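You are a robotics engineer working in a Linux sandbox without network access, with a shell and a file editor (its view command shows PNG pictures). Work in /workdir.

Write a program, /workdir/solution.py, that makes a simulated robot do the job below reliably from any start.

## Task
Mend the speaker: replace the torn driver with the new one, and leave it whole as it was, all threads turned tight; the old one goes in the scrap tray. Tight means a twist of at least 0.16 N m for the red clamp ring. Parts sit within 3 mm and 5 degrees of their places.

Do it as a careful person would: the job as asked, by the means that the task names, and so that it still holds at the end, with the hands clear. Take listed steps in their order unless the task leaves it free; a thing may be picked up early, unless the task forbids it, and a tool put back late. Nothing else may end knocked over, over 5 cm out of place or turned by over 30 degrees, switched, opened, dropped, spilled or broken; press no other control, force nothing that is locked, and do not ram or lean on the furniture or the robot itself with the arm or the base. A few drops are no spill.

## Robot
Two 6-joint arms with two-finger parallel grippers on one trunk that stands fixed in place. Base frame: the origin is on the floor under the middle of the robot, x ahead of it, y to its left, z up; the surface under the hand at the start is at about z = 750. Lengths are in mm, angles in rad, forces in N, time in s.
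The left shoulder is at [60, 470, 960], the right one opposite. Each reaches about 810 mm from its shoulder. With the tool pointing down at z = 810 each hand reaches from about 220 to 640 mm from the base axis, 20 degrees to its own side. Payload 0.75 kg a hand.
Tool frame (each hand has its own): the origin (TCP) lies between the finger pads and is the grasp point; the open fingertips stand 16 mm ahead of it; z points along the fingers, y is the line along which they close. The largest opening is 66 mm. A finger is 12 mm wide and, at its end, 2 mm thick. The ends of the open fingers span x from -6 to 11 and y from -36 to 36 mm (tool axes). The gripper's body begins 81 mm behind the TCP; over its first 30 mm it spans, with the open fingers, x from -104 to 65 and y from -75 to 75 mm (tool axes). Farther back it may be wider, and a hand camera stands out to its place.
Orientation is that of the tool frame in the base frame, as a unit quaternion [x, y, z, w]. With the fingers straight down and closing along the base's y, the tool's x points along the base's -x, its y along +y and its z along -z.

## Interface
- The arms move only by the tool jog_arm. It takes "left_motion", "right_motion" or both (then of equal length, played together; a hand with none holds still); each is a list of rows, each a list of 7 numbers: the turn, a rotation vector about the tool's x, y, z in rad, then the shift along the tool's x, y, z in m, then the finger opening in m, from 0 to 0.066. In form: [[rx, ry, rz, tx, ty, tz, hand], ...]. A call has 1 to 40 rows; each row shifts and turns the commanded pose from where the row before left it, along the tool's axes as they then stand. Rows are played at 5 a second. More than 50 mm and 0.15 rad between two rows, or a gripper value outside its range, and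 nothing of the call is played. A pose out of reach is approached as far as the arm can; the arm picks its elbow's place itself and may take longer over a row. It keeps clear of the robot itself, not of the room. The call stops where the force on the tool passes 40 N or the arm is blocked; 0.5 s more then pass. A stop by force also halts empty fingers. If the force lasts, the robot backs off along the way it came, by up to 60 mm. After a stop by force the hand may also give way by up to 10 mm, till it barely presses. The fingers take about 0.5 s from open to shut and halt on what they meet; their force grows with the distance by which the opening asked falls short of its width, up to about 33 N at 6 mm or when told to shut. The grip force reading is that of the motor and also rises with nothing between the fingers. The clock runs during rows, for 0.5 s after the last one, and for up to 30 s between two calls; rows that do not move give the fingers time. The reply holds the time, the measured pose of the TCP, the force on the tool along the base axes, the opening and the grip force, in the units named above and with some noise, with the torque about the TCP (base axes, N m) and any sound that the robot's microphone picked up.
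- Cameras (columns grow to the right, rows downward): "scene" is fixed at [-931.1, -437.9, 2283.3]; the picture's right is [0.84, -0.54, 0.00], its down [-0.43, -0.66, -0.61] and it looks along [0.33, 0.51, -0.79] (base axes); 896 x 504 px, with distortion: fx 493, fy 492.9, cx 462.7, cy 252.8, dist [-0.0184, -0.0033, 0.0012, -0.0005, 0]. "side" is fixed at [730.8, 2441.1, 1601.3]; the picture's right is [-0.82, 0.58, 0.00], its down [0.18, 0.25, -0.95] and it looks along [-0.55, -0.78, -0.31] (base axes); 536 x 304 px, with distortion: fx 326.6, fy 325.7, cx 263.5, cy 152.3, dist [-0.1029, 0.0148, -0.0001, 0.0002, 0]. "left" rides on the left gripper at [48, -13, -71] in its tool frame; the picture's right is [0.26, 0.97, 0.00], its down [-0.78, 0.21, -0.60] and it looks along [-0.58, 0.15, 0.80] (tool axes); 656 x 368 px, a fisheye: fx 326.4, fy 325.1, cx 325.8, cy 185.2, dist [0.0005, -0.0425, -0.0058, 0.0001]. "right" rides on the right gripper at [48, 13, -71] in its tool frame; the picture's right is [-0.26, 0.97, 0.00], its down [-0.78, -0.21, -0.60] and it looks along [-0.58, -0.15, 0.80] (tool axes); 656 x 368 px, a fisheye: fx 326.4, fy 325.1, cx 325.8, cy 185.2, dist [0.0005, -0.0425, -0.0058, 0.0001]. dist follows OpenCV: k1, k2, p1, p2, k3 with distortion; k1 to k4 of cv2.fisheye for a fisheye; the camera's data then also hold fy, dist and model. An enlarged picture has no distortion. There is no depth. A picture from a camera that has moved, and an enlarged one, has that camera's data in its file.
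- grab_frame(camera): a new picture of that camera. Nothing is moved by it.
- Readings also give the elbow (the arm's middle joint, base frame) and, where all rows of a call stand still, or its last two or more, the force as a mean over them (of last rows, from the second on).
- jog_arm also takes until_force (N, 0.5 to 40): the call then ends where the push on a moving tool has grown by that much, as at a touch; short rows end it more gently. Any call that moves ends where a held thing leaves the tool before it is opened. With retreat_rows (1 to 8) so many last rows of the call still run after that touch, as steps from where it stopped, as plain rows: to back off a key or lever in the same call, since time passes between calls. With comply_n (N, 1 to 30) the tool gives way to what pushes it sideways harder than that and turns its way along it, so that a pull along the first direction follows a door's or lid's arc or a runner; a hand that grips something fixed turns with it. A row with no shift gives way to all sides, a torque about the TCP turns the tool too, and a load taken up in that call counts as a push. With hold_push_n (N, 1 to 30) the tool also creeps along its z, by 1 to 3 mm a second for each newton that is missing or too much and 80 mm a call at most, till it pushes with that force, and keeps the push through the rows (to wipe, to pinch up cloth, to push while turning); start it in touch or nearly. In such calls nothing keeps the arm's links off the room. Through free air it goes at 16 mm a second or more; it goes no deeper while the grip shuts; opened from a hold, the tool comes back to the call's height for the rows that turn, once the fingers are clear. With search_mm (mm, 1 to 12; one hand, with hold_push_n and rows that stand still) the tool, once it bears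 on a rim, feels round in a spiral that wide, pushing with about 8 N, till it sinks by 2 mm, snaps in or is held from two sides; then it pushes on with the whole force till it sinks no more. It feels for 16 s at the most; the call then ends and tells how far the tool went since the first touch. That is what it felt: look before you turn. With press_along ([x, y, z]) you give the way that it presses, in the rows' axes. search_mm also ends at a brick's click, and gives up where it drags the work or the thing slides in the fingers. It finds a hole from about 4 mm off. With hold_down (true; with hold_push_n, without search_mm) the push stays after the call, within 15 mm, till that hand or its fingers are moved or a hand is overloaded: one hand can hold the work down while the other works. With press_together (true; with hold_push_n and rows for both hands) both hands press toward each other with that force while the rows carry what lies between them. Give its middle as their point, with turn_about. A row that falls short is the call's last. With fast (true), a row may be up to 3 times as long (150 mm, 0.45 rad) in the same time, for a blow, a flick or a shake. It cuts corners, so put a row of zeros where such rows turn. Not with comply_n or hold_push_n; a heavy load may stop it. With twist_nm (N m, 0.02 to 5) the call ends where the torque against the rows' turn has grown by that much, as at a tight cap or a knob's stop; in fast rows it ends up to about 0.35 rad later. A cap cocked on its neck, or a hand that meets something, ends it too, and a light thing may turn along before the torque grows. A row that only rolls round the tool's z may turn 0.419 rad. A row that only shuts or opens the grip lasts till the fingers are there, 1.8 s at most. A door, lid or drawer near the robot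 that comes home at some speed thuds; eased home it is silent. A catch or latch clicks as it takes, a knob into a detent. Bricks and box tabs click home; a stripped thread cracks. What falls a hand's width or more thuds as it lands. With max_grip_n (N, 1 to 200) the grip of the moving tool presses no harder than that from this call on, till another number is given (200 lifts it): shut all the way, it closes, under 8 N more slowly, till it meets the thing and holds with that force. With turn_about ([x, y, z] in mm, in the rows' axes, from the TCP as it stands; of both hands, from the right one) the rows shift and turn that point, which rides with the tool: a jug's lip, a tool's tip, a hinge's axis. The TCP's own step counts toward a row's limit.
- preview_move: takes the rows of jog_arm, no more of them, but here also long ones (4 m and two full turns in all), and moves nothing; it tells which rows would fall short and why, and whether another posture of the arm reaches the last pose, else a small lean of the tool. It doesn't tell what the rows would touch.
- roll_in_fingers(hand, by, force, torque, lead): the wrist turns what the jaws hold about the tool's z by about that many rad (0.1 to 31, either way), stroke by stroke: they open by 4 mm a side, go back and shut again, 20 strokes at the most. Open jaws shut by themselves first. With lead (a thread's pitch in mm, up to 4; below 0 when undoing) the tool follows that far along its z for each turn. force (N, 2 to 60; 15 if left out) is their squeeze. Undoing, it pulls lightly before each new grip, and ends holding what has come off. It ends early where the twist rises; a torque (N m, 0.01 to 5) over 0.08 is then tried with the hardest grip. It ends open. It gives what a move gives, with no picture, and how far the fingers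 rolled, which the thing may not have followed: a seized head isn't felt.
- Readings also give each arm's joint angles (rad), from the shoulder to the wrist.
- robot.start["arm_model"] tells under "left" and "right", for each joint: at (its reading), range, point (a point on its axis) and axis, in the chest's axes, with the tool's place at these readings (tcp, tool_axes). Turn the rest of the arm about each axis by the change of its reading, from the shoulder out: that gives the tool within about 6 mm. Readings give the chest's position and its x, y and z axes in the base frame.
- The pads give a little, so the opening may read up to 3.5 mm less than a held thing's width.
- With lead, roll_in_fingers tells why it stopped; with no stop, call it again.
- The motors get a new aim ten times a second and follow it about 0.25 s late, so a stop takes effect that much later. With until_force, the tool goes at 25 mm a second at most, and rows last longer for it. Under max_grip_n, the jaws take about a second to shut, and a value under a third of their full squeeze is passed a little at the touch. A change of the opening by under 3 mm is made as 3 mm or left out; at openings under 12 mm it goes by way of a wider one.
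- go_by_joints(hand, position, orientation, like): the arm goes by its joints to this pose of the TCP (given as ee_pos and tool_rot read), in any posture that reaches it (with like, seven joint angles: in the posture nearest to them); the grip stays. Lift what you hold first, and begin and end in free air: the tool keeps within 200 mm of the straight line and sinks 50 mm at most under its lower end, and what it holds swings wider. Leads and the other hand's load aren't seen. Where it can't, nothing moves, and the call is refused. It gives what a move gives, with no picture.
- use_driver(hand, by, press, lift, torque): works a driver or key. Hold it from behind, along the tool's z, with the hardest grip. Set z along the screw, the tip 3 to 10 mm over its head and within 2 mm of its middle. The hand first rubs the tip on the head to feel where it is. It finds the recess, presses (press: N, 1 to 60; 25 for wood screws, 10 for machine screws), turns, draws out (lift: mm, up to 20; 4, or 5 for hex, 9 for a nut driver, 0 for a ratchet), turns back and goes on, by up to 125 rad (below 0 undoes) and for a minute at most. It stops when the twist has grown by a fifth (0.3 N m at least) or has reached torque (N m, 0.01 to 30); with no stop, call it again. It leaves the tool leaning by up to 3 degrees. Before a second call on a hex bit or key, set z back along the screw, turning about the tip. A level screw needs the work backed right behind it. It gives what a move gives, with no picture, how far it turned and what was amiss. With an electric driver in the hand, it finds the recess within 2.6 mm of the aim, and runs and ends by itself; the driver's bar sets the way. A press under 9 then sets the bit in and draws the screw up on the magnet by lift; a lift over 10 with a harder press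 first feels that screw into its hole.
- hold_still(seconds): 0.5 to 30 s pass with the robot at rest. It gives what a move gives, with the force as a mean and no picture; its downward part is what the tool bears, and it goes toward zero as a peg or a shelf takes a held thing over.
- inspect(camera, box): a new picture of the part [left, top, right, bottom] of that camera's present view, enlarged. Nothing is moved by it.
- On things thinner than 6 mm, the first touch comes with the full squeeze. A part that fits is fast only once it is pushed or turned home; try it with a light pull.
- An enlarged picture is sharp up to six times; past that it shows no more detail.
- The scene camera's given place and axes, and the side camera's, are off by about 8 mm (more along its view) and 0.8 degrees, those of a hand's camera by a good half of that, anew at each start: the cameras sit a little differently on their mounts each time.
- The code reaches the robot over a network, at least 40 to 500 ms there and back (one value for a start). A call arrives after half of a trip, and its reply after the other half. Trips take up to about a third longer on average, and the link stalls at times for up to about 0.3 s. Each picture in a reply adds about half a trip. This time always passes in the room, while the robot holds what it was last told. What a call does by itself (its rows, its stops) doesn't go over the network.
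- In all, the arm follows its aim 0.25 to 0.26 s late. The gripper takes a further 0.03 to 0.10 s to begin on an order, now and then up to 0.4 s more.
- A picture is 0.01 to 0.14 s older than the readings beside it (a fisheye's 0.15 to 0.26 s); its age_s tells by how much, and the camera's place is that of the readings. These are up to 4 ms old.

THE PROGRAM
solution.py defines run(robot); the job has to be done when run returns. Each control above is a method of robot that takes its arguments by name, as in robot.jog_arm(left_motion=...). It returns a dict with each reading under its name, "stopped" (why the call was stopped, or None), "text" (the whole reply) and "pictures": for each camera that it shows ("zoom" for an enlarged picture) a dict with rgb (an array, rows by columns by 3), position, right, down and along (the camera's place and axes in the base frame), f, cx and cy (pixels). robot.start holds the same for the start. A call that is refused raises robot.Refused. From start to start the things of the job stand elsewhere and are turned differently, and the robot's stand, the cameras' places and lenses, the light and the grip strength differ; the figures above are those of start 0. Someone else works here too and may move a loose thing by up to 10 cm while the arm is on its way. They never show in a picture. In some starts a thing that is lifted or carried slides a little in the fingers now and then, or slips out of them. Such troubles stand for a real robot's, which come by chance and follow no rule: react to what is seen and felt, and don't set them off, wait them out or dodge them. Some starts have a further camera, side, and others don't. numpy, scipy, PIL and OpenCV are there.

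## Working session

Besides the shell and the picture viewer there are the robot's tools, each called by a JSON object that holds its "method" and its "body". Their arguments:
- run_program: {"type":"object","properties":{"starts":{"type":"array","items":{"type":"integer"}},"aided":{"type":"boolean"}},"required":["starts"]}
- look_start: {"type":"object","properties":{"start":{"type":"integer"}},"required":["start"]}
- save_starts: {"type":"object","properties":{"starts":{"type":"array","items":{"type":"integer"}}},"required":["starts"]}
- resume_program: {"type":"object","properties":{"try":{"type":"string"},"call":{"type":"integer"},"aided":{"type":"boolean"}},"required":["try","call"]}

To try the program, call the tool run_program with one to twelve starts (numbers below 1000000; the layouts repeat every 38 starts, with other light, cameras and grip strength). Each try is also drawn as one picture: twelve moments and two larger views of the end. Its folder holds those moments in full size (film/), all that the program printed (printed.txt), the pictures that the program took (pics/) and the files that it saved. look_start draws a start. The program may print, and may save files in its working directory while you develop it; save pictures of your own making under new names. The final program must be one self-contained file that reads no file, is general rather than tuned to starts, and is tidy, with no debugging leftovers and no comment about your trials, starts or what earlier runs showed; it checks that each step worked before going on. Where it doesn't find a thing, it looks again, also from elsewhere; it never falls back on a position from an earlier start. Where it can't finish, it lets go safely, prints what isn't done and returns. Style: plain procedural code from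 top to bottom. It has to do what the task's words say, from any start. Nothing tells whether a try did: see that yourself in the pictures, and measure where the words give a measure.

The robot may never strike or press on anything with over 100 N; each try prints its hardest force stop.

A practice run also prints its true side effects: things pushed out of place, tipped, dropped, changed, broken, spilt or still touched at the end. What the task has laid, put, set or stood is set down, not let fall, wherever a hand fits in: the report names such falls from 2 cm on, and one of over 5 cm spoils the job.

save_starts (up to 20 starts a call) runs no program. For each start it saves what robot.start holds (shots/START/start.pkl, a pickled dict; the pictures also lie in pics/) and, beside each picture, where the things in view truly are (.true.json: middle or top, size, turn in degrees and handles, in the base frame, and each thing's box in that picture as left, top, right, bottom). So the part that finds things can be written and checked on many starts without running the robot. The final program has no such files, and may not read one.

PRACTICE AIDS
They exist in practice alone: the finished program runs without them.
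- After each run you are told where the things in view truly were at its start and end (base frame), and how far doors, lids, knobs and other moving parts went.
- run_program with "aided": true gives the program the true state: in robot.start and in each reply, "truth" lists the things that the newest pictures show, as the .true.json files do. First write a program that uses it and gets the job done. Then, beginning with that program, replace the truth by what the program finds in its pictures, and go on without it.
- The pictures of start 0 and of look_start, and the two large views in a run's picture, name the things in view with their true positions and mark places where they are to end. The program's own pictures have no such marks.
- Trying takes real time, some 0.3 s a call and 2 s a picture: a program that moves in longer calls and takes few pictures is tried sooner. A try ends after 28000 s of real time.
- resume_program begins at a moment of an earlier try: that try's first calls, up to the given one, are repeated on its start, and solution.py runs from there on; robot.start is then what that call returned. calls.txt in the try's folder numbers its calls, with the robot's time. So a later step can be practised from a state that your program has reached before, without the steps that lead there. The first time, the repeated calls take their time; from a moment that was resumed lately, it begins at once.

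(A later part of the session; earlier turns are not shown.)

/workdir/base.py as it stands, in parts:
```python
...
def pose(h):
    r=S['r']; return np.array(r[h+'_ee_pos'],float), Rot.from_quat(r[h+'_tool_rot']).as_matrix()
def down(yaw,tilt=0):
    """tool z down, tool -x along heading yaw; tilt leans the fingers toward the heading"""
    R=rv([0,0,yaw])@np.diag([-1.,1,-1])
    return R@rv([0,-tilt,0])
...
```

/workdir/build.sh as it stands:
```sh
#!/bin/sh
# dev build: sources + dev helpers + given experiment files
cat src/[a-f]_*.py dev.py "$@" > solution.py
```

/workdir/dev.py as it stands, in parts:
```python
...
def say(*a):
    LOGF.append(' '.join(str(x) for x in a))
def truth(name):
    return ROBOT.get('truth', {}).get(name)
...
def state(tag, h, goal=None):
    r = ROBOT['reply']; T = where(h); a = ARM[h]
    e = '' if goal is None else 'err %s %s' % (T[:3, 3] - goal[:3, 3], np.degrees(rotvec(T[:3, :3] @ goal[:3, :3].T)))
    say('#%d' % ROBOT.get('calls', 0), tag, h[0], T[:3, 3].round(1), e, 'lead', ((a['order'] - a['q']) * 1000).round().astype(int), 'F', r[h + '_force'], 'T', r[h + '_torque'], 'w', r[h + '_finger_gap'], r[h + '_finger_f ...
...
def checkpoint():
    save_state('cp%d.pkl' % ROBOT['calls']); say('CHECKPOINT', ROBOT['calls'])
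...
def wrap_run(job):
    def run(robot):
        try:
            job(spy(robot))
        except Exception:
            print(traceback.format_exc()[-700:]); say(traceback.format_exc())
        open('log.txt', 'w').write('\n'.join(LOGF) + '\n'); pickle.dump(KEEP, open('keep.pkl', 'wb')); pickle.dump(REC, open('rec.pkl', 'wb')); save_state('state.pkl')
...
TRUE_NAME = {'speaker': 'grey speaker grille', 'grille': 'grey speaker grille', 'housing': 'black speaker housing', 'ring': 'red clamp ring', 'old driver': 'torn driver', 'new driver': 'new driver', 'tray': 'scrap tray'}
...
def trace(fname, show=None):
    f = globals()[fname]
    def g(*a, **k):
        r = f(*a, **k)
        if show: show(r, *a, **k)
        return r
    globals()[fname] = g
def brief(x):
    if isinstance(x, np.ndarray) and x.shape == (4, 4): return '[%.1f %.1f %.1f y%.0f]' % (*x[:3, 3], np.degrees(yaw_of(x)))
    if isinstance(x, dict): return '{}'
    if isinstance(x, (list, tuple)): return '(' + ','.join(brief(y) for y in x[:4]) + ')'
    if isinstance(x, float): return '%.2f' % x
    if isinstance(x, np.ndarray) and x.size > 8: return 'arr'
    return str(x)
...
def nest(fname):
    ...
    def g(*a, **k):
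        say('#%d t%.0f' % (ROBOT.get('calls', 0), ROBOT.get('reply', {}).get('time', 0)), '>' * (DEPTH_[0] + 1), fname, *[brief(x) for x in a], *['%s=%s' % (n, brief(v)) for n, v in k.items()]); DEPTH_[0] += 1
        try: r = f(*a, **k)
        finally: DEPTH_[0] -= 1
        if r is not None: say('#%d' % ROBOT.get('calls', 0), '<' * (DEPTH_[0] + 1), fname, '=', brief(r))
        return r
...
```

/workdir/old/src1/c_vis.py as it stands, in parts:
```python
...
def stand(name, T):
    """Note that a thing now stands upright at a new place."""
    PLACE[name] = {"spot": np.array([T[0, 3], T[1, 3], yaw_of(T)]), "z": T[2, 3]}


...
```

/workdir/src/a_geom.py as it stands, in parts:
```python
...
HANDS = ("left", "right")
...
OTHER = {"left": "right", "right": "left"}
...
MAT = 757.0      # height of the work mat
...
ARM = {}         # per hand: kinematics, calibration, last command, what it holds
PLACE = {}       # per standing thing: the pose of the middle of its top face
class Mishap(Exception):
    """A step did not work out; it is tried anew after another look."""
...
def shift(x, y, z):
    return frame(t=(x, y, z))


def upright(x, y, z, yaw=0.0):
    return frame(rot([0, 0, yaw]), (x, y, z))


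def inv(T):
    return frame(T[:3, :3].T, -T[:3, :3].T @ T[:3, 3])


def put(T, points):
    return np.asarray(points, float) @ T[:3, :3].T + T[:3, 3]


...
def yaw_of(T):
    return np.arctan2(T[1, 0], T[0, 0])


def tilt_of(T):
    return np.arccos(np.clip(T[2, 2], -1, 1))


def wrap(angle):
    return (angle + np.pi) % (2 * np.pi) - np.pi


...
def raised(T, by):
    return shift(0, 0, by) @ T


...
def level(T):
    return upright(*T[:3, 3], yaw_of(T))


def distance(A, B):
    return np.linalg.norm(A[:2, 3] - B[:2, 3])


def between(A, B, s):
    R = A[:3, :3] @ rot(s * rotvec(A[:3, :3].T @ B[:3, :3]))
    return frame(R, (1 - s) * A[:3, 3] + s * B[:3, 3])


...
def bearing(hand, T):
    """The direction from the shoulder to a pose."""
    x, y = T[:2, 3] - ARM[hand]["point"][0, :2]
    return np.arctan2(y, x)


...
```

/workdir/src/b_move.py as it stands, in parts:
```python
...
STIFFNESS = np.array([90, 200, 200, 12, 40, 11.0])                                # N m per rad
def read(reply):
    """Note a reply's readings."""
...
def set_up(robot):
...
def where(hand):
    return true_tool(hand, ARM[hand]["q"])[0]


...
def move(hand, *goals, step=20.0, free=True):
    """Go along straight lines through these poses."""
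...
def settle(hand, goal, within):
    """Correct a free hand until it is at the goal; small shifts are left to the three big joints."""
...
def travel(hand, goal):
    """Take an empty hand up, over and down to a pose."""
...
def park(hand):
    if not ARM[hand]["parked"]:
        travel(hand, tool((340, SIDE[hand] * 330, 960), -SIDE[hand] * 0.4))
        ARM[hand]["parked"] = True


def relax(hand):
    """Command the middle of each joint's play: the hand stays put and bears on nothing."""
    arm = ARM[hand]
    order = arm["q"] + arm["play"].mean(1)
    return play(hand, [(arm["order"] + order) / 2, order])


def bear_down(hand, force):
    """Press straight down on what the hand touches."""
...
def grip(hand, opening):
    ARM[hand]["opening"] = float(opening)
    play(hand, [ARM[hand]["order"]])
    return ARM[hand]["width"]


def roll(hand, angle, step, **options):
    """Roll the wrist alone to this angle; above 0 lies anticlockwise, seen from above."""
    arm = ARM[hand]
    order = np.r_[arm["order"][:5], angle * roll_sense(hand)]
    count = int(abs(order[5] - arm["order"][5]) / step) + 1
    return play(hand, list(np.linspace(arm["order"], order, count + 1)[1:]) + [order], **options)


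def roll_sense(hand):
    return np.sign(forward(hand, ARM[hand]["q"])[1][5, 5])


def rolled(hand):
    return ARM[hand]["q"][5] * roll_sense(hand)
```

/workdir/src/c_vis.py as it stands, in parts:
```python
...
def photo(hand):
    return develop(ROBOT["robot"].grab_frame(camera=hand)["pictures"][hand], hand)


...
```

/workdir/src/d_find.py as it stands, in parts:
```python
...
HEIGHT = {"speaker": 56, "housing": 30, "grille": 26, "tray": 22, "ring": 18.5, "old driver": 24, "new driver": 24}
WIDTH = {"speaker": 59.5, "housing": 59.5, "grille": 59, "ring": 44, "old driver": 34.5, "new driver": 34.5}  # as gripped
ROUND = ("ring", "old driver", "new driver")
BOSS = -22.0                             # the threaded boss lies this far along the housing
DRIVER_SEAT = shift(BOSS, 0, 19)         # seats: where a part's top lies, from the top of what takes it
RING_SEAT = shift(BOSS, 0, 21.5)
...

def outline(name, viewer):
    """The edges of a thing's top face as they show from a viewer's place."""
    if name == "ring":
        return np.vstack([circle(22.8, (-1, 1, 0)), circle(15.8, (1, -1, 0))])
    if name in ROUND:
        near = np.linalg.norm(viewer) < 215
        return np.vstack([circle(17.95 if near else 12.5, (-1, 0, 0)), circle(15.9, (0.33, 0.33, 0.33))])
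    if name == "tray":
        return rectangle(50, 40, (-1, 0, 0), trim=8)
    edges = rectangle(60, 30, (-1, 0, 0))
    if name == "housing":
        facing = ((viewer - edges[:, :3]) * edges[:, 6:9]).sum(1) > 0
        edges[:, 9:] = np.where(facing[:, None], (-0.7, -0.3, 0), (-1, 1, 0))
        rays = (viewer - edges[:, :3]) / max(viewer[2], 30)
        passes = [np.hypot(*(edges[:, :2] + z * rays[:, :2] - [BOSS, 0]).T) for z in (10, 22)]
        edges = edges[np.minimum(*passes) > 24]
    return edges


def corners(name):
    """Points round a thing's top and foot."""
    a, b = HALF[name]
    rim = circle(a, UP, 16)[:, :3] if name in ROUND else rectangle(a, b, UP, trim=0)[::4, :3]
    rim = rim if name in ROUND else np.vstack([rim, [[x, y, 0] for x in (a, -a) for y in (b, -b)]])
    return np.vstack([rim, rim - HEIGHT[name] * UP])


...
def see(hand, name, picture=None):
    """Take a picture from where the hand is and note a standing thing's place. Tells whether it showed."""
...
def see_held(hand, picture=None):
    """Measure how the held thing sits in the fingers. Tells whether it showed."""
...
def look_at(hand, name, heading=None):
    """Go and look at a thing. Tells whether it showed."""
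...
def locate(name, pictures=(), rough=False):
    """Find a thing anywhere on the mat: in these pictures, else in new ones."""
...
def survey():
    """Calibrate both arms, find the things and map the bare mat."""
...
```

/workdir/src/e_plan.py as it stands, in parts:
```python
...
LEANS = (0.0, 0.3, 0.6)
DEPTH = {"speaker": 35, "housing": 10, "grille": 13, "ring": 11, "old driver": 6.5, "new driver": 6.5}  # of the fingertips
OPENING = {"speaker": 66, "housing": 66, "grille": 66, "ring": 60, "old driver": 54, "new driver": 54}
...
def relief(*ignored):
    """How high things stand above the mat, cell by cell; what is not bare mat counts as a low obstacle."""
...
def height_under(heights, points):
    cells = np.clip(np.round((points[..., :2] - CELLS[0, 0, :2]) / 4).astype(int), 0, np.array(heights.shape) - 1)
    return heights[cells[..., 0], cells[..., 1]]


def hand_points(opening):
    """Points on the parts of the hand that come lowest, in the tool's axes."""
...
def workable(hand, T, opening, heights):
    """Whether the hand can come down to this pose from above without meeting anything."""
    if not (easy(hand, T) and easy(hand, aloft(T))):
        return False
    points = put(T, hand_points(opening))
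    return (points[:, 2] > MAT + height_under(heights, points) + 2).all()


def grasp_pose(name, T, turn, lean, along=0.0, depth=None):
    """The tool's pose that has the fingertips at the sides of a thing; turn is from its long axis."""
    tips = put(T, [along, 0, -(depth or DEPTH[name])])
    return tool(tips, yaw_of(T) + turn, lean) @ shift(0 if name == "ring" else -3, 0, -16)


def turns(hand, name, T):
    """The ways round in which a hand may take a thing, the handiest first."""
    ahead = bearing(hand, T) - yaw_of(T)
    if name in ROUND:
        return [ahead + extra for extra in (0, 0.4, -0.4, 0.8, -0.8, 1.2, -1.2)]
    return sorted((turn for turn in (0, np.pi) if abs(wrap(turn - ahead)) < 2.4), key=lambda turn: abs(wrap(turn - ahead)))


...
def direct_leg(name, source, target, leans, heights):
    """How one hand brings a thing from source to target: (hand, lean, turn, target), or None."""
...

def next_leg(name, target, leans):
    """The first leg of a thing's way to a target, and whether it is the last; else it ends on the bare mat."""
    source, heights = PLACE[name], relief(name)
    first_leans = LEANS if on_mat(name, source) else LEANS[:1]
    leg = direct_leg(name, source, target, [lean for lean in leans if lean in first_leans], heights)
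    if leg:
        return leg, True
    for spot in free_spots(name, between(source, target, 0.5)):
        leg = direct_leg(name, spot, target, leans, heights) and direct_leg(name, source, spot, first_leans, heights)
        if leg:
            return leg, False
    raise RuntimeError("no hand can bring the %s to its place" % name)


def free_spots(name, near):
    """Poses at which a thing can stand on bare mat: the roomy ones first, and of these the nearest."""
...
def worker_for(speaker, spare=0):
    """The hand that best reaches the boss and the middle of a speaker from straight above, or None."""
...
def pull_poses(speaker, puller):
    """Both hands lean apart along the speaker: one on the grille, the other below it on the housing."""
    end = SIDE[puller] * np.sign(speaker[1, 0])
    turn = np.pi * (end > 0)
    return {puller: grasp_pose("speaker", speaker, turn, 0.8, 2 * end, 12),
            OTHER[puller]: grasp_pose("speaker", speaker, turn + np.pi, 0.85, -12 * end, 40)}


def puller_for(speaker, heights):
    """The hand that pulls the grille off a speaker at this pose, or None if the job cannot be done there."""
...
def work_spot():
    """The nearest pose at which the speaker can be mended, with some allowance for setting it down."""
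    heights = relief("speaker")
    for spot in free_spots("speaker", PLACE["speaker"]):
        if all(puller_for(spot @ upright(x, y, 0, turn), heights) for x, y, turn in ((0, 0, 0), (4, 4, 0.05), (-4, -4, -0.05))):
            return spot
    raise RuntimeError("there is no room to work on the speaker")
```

```bash
cd /workdir; python - <<'EOF'
s=open('src/e_plan.py').read()
s=s.replace('''        leg = direct_leg(name, spot, target, leans, heights) and direct_leg(name, source, spot, first_leans, heights)
        if leg:
            return leg, False
''','''        if all(direct_leg(name, T, target, leans, heights) for T in scatter(spot)):
            leg = direct_leg(name, source, spot, first_leans, heights)
            if leg:
                return leg, False
''')
s=s.replace('''def next_leg(''','''def scatter(T):
    """Where a thing may come to stand that is set down at this pose."""
    return (shift(x, y, 0) @ T @ upright(0, 0, 0, turn) for x, y, turn in ((4, 4, 0.04), (4, -4, -0.04), (-3, 0, 0)))


def next_leg(''')
s=s.replace('''        if all(puller_for(spot @ upright(x, y, 0, turn), heights) for x, y, turn in ((0, 0, 0), (4, 4, 0.05), (-4, -4, -0.05))):''','''        if all(puller_for(T, heights) for T in scatter(spot)):''')
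s+='''

def spot_aside(hand):
    """Where the hand can leave what it holds; if possible where one leg leads back to the housing."""
    name, grasp, heights = ARM[hand]["holds"], ARM[hand]["grasp"], relief()
    here, fallback = held(hand), None
    for spot in free_spots(name, here):
        if workable(hand, spot @ inv(grasp), OPENING[name], heights):
            fallback = spot if fallback is None else fallback
            if name not in SEAT or all(direct_leg(name, T, seat_of(name), LEANS[:1], heights) for T in scatter(spot)):
                return spot
    if fallback is None:
        raise RuntimeError("there is no room to put the %s down" % name)
    return fallback
'''
open('src/e_plan.py','w').write(s)
s=open('src/d_find.py').read()
a=s.index('DRIVER_SEAT ='); b=s.index('AREA =')
s=s[:a]+'''SEAT = {"new driver": ("housing", shift(BOSS, 0, 19)),  # what takes a part, and where the part's top lies from its top
        "ring": ("housing", shift(BOSS, 0, 21.5)),
        "grille": ("housing", shift(0, 0, 26)),
        "old driver": ("tray", shift(0, 0, 6))}
'''+s[b:]
s=s.replace('''def outline(''','''def seat_of(name):
    host, seat = SEAT[name]
    return PLACE[host] @ seat


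def held(hand):
    """The pose of what a hand holds."""
    return where(hand) @ ARM[hand]["grasp"]


def outline(''',1)
open('src/d_find.py','w').write(s)
EOF
cat > src/f_job.py <<'EOF'


# ---------------------------------------------------------------- taking and laying

def has_moved(name, before):
    return distance(before, PLACE[name]) > 15 or abs(wrap(yaw_of(before) - yaw_of(PLACE[name]))) > 0.15


def find(hand, name, heading=None):
    """Look at a thing where it should stand. If it stands elsewhere, the step has to be planned anew."""
    before = PLACE[name]
    if not look_at(hand, name, heading):
        locate(name)
    if has_moved(name, before):
        raise Mishap("the %s has moved" % name)


def confirm(hand, name, picture=None):
    """Measure a thing anew from where the hand is."""
    before = PLACE[name]
    if not see(hand, name, picture) or has_moved(name, before):
        raise Mishap("the %s is not where it was" % name)


def shut_on(hand, name, goal):
    """Come down round a thing and shut the fingers on it."""
    move(hand, goal, step=4, free=False)
    if where(hand)[2, 3] > goal[2, 3] + 4:
        raise Mishap("the fingers came down on something")
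    settle(hand, goal, 0.8)
    if abs(grip(hand, 0) - WIDTH[name]) > 2.5:
        raise Mishap("the fingers missed the %s" % name)


def take(hand, name, turn, lean):
    def goal(above=0):
        return raised(grasp_pose(name, PLACE[name], turn, lean), above)

    ARM[hand]["opening"] = OPENING[name]
    find(hand, name, yaw_of(PLACE[name]) + turn)
    travel(hand, goal(DEPTH[name] + 25))
    confirm(hand, name)
    move(hand, goal(DEPTH[name] + 8), step=6)
    settle(hand, goal(DEPTH[name] + 8), 1.0)
    shut_on(hand, name, goal())
    note_grasp(hand, name)


def note_grasp(hand, name):
    ARM[hand].update(holds=name, grasp=inv(where(hand)) @ PLACE.pop(name))
    see_held(hand)


def holding_at(hand, T):
    """The tool's pose that has the held thing at this pose."""
    return T @ inv(ARM[hand]["grasp"])


def carry(hand, target):
    """Bring the held thing over a pose, just clear of all that stands on the way."""
    arm, start, heights = ARM[hand], held(hand), relief()
    points = np.vstack([corners(arm["holds"]) * [size, size, 1] for size in (0.4, 0.8, 1.15)]
                       + [put(inv(arm["grasp"]), hand_points(arm["width"]))])
    way = [level(between(start, target, s)) for s in np.linspace(0, 1, int(distance(start, target) / 8) + 2)]
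    top = MAT + 9 + max((height_under(heights, put(T, points)) - points[:, 2]).max() for T in way)
    if start[2, 3] < top - 3:
        move(hand, raised(where(hand), top - start[2, 3]), step=5, free=False)
    move(hand, *[holding_at(hand, raised(T, top - T[2, 3])) for T in (way[len(way) // 2], target)], step=15)


def lower(hand, target, entries):
    """Line the held thing up at each of these heights over a pose and set it down. Gives what is left of the way."""
    for entry in entries:
        move(hand, holding_at(hand, raised(target, entry)), step=5)
        settle(hand, holding_at(hand, raised(target, entry)), 0.5)
    move(hand, holding_at(hand, raised(target, -4)), step=2.5, free=False)
    return held(hand)[2, 3] - target[2, 3]


def let_go(hand):
    arm = ARM[hand]
    name = arm["holds"]
    PLACE[name], arm["holds"] = level(held(hand)), None
    relax(hand)
    grip(hand, OPENING[name])
    move(hand, raised(where(hand), DEPTH[name] + 10), step=4)


def set_down(hand, spot):
    """Stand the held thing on the mat."""
    name = ARM[hand]["holds"]
    carry(hand, spot)
    see_held(hand)
    if lower(hand, spot, [8]) > 5:
        raise Mishap("something lies where the %s was to stand" % name)
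    let_go(hand)


def fit_in(hand, above_seat, entries):
    """Bring the held part to its seat and lower it until it lies no more than this much above it."""
    name = ARM[hand]["holds"]
    host, yaw = SEAT[name][0], yaw_of(held(hand))

    def target(above=0):
        seat = raised(seat_of(name), above_seat + above)
        return upright(*seat[:3, 3], yaw) if name in ROUND else seat

    if name in ROUND:
        yaw += bearing(hand, seat_of(name)) - bearing(hand, held(hand))
    carry(hand, target())
    for x, y in ((0, 0), (0, 0), (1, 0), (-1, 0), (0, 1), (0, -1)):
        picture = photo(hand)
        see_held(hand, picture)
        if name in ROUND:
            confirm(hand, host, picture)
        if lower(hand, shift(x, y, 0) @ target(), entries) < (2.5 if host == "housing" else 7):
            return
        move(hand, holding_at(hand, target(entries[0])), step=4, free=False)
    raise Mishap("the %s does not go in" % name)


def fetch(name, target, leans):
    """Take a thing with a hand that reaches the target, handing it on by way of the mat if need be."""
    for _ in range(4):
        (hand, lean, turn, stop), last = next_leg(name, target(), leans)
        if last and name in SEAT:
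            find(hand, SEAT[name][0])
        take(hand, name, turn, lean)
        if last:
            return hand
        set_down(hand, stop)
    raise Mishap("the %s cannot be brought within reach" % name)


def check_seated(hand, name, within):
    """See that a part lies in its seat."""
    picture = photo(hand)
    host = SEAT[name][0]
    if not (see(hand, name, picture) and see(hand, host, picture)):
        find(hand, name)
        find(hand, host)
    miss = PLACE[name][:3, 3] - seat_of(name)[:3, 3]
    if (np.abs(miss) > within).any():
        raise Mishap("the %s does not lie in its place" % name)


def clear_hands():
    """Put down what the hands hold, open them and take them out of the way."""
    for hand, arm in ARM.items():
        name = arm["holds"]
        if name and arm["width"] < WIDTH[name] - 5:
            PLACE[name], arm["holds"] = level(held(hand)), None
            PLACE[name][2, 3] = MAT + HEIGHT[name]
        if not arm["holds"] and not arm["parked"]:
            relax(hand)
            grip(hand, 66)
            park(hand)
    for hand in HANDS:
        if ARM[hand]["holds"]:
            set_down(hand, spot_aside(hand))
            park(hand)


# ---------------------------------------------------------------- the ring's thread

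STROKE = 2.7   # the wrist rolls this far either way
FREE = 4.8     # the ring rests this far above its seat where its thread begins


def regrip_ring(hand, angle):
    """Let go of the ring on the boss, roll to this angle and grip it anew about its middle."""
    arm = ARM[hand]
    if arm["holds"]:
        PLACE["ring"], arm["holds"] = level(held(hand)), None
    relax(hand)
    grip(hand, 55)
    roll(hand, angle, 0.35)
    confirm(hand, "ring")
    T = where(hand)
    goal = grasp_pose("ring", PLACE["ring"], np.arctan2(-T[0, 1], T[1, 1]) - yaw_of(PLACE["ring"]), 0)
    settle(hand, goal, 0.7)
    if abs(grip(hand, 0) - WIDTH["ring"]) > 2.5:
        raise Mishap("the fingers missed the ring")


def twist(hand):
    """The torque that the wrist's roll bears, beyond its friction."""
    arm = ARM[hand]
    lead = arm["order"][5] - arm["q"][5]
    return abs(lead - np.clip(lead, *arm["play"][5])) * STIFFNESS[5]


def housing_turn(hand):
    """By how much the housing has turned on the mat since it was last seen."""
    before = PLACE["housing"]
    see(hand, "housing")
    return wrap(yaw_of(PLACE["housing"]) - yaw_of(before))


def unscrew(hand):
    """Undo the ring that is in the fingers and lift it off. Pressing down keeps the housing from turning along."""
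    regrip_ring(hand, -STROKE)
    for force in (13, 18, 24):
        bear_down(hand, force)
        roll(hand, rolled(hand) + 0.35, 0.05)
        if abs(housing_turn(hand)) < 0.1 and twist(hand) < 0.15:
            break
    else:
        raise Mishap("the ring does not come loose")
    for stroke in range(8):
        if stroke:
            regrip_ring(hand, -STROKE)
        bear_down(hand, 3)
        roll(hand, STROKE, 0.3)
        if stroke >= 3:
            start = where(hand)
            move(hand, raised(start, 7), step=2, free=False)
            picture, housing = photo(hand), PLACE["housing"]
            PLACE["ring"] = raised(PLACE["ring"], 8)
            if see(hand, "ring", picture) and see(hand, "housing", picture):
                if PLACE["ring"][2, 3] > seat_of("ring")[2, 3] + FREE + 3.5:
                    note_grasp(hand, "ring")
                    move(hand, raised(start, 30), step=4, free=False)
                    roll(hand, 0, 0.3)
                    return
            move(hand, start, step=2, free=False)
            PLACE["ring"], PLACE["housing"] = raised(PLACE["ring"], -7), housing
    raise Mishap("the ring does not come off")


def tighten(hand):
    """Under a firm press, wind the wrist on in small steps. Tells whether the ring took the full twist."""
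    bear_down(hand, 14)
    for _ in range(14):
        roll(hand, ARM[hand]["order"][5] * roll_sense(hand) - 0.02, 0.01)
        if twist(hand) > 0.3:
            return True
    return False


def screw_on(hand):
    """Run the ring down its thread and turn it tight."""
    quick = 2.3 * 2 * np.pi
    for stroke in range(10):
        if stroke:
            regrip_ring(hand, STROKE)
        bear_down(hand, 6)
        start = rolled(hand)
        stopped = quick > 0 and roll(hand, max(-STROKE, start - quick), 0.25, twist_nm=0.12)["stopped"]
        quick -= start - rolled(hand)
        if not stopped and rolled(hand) > 0.1 - STROKE:
            quick = 0
            stopped = roll(hand, -STROKE, 0.05, twist_nm=0.1)["stopped"]
        if stopped and rolled(hand) < 0.2 - STROKE:
            regrip_ring(hand, 0)
        if stopped and tighten(hand):
            return
    raise Mishap("the ring does not get tight")


# ---------------------------------------------------------------- the steps

def shift_speaker(target):
    hand = fetch("speaker", lambda: target, LEANS)
    set_down(hand, target)
    find(hand, "speaker")


def pull_grille():
    """Hold the housing down with one hand, pull the grille off with the other and put it aside."""
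    for _ in range(3):
        if not puller_for(PLACE["speaker"], relief("speaker")):
            shift_speaker(work_spot())
    puller = puller_for(PLACE["speaker"], relief("speaker"))
    if not puller:
        raise Mishap("the speaker is not within reach of both hands")
    holder = OTHER[puller]
    find(holder, "speaker")
    for hand, above in ((holder, 48), (puller, 20)):
        ARM[hand]["opening"] = 66
        travel(hand, raised(pull_poses(PLACE["speaker"], puller)[hand] @ shift(0, 0, -70), 25))
        confirm(hand, "speaker")
        goal = pull_poses(PLACE["speaker"], puller)[hand]
        move(hand, raised(goal, above), step=10)
        settle(hand, raised(goal, above), 1.0)
        shut_on(hand, "speaker", goal)
    speaker, grasp = PLACE["speaker"], inv(where(puller)) @ PLACE["speaker"]
    start = {hand: where(hand) for hand in HANDS}
    for lift in range(4, 37, 4):
        move(puller, raised(start[puller], lift), step=2, free=False)
        rise = {hand: where(hand)[2, 3] - start[hand][2, 3] for hand in HANDS}
        if rise[puller] - rise[holder] > 7:
            break
    if rise[puller] - rise[holder] <= 7 or ARM[puller]["width"] < WIDTH["grille"] - 5:
        raise Mishap("the grille does not come off")
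    PLACE["housing"] = raised(PLACE.pop("speaker"), -HEIGHT["grille"])
    ARM[puller].update(holds="grille", grasp=grasp)
    away = start[puller][:3, 2] * [-1, -1, 0]
    up = raised(start[puller], 31)
    move(puller, up, step=4, free=False)
    move(puller, shift(*70 * away / np.linalg.norm(away)) @ up, step=8)
    relax(holder)
    grip(holder, 66)
    move(holder, raised(where(holder), 45), step=5)
    park(holder)
    see_held(puller)
    set_down(puller, spot_aside(puller))


def remove_ring():
    hand = worker_for(PLACE["housing"])
    find(hand, "housing")
    PLACE["ring"] = seat_of("ring")
    take(hand, "ring", turns(hand, "ring", PLACE["ring"])[0], 0)
    unscrew(hand)
    set_down(hand, spot_aside(hand))
    PLACE["old driver"] = seat_of("new driver")


def scrap_old_driver():
    hand = fetch("old driver", lambda: seat_of("old driver"), LEANS)
    fit_in(hand, 0, [10])
    let_go(hand)
    check_seated(hand, "old driver", (30, 20, 8))


def insert_new_driver():
    hand = fetch("new driver", lambda: seat_of("new driver"), LEANS[:1])
    fit_in(hand, 0, [18])
    let_go(hand)
    check_seated(hand, "new driver", (2, 2, 2.5))


def refit_ring():
    hand = fetch("ring", lambda: seat_of("ring"), LEANS[:1])
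    fit_in(hand, FREE, [14])
    screw_on(hand)
    relax(hand)
    ARM[hand]["holds"] = None
    grip(hand, 55)
    move(hand, raised(where(hand), 25), step=4)
    check_seated(hand, "ring", (2, 2, 1.5))


def refit_grille():
    hand = fetch("grille", lambda: seat_of("grille"), LEANS[:1])
    fit_in(hand, 3, [21, 8])
    for force in (10, 20, 28):
        bear_down(hand, force)
    let_go(hand)
    PLACE["speaker"] = PLACE.pop("grille")
    for name in ("housing", "ring", "new driver"):
        del PLACE[name]
    find(hand, "speaker")


def attempt(step, *arguments):
    for _ in range(6):
        try:
            return step(*arguments)
        except Mishap as mishap:
            print("Once more:", mishap)
            clear_hands()
    raise RuntimeError("it did not work in six attempts")


def run(robot):
    set_up(robot)
    survey()
    home = PLACE["speaker"]
    for step in (pull_grille, remove_ring, scrap_old_driver, insert_new_driver, refit_ring, refit_grille):
        attempt(step)
    if has_moved("speaker", home):
        attempt(shift_speaker, home)
    clear_hands()
EOF
cat > y2.py <<'EOF'
for n in ('survey', 'locate', 'find', 'take', 'carry', 'lower', 'let_go', 'set_down', 'fit_in', 'check_seated', 'clear_hands', 'regrip_ring', 'housing_turn', 'unscrew', 'tighten', 'screw_on', 'shift_speaker', 'pull_grille', 'remove_ring', 'scrap_old_driver', 'insert_new_driver', 'refit_ring', 'refit_grille', 'next_leg', 'spot_aside', 'work_spot'): nest(n)
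trace('settle', lambda r, h, g, w: state('      settled', h, g))
trace('grip', lambda r, h, o: state('      grip %d' % o, h))
trace('bear_down', lambda r, h, f: state('      bear %d' % f, h))
trace('roll', lambda r, h, a, *x, **k: state('      roll %.2f q %.3f tw %.2f' % (a, rolled(h), twist(h)), h))
trace('move', lambda r, h, *g, **k: state('      moved', h, g[-1]))
trace('see_held', lambda r, h, *a: say('      see_held', r, ARM[h]['grasp'][:3, 3], 'tilt %.1f' % np.degrees(tilt_of(held(h))), brief(held(h)), truth(TRUE_NAME[ARM[h]['holds']])))
trace('attempt', lambda r, *a: checkpoint())
trace('survey', lambda r: checkpoint())
def print(*a): say('PRINT', *a)
_run = run
run = wrap_run(_run)
EOF
sed -i 's/print(traceback.format_exc()\[-700:\]); say/__builtins__["print"](traceback.format_exc()[-300:]) if isinstance(__builtins__, dict) else __builtins__.print(traceback.format_exc()[-300:]); say/' dev.py
./build.sh y2.py; python -c "import solution"
```

```text
(no output)
```

{"method": "run_program", "body": {"starts": [0], "aided": true}}

```text
start 0: the program ran to its end; ended at 351 s after 168 calls; force stops 0; side effects: none; picture: runs/018_start0/film.png
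truly, at the start (base frame, mm): black speaker housing middle [356.0, 71.0, 777.0], turned -88.0 degrees; new driver middle [371.0, -64.0, 769.0], turned -63.0 degrees; grey speaker grille middle [356.0, 71.0, 800.0], turned -88.0 degrees; scrap top [418.0, -215.0, 761.0], turned -90.0 degrees; teal kit board middle [448.0, -5.0, 758.0], turned -90.0 degrees; scrap tray middle [418.0, -215.0, 768.0], turned -90.0 degrees
truly, at the end (base frame, mm): black speaker housing middle [354.0, 70.0, 777.0], turned -87.0 degrees; new driver middle [371.0, -64.0, 769.0], turned -63.0 degrees; red clamp ring middle [350.0, 92.0, 806.0], turned 54.0 degrees; grey speaker grille middle [346.0, 213.0, 770.0], turned -88.0 degrees; torn driver middle [352.0, 92.0, 794.0], turned -87.0 degrees; scrap top [418.0, -215.0, 761.0], turned -90.0 degrees; scrap tray middle [418.0, -215.0, 768.0], turned -90.0 degrees; teal kit board middle [448.0, -5.0, 758.0], turned -90.0 degrees; leaflet middle [738.0, -5.0, 883.0], turned -90.0 degrees; yellow cloth middle [704.0, 422.0, 772.0], its own corners [[594.0, 391.0, 751.0], [717.0, 386.0, 751.0], [748.0, 503.0, 751.0], [675.0, 368.0, 772.0]], 18% lying open
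lution.py", line 1047, in find
    locate(name)
    ~~~~~~^^^^^^
  File "solution.py", line 1489, in g
    try: r = f(*a, **k)
             ~^^^^^^^^^
  File "solution.py", line 801, in locate
    raise RuntimeError("the %s is nowhere to be seen" % name)
RuntimeError: the ring is nowhere to be seen
```

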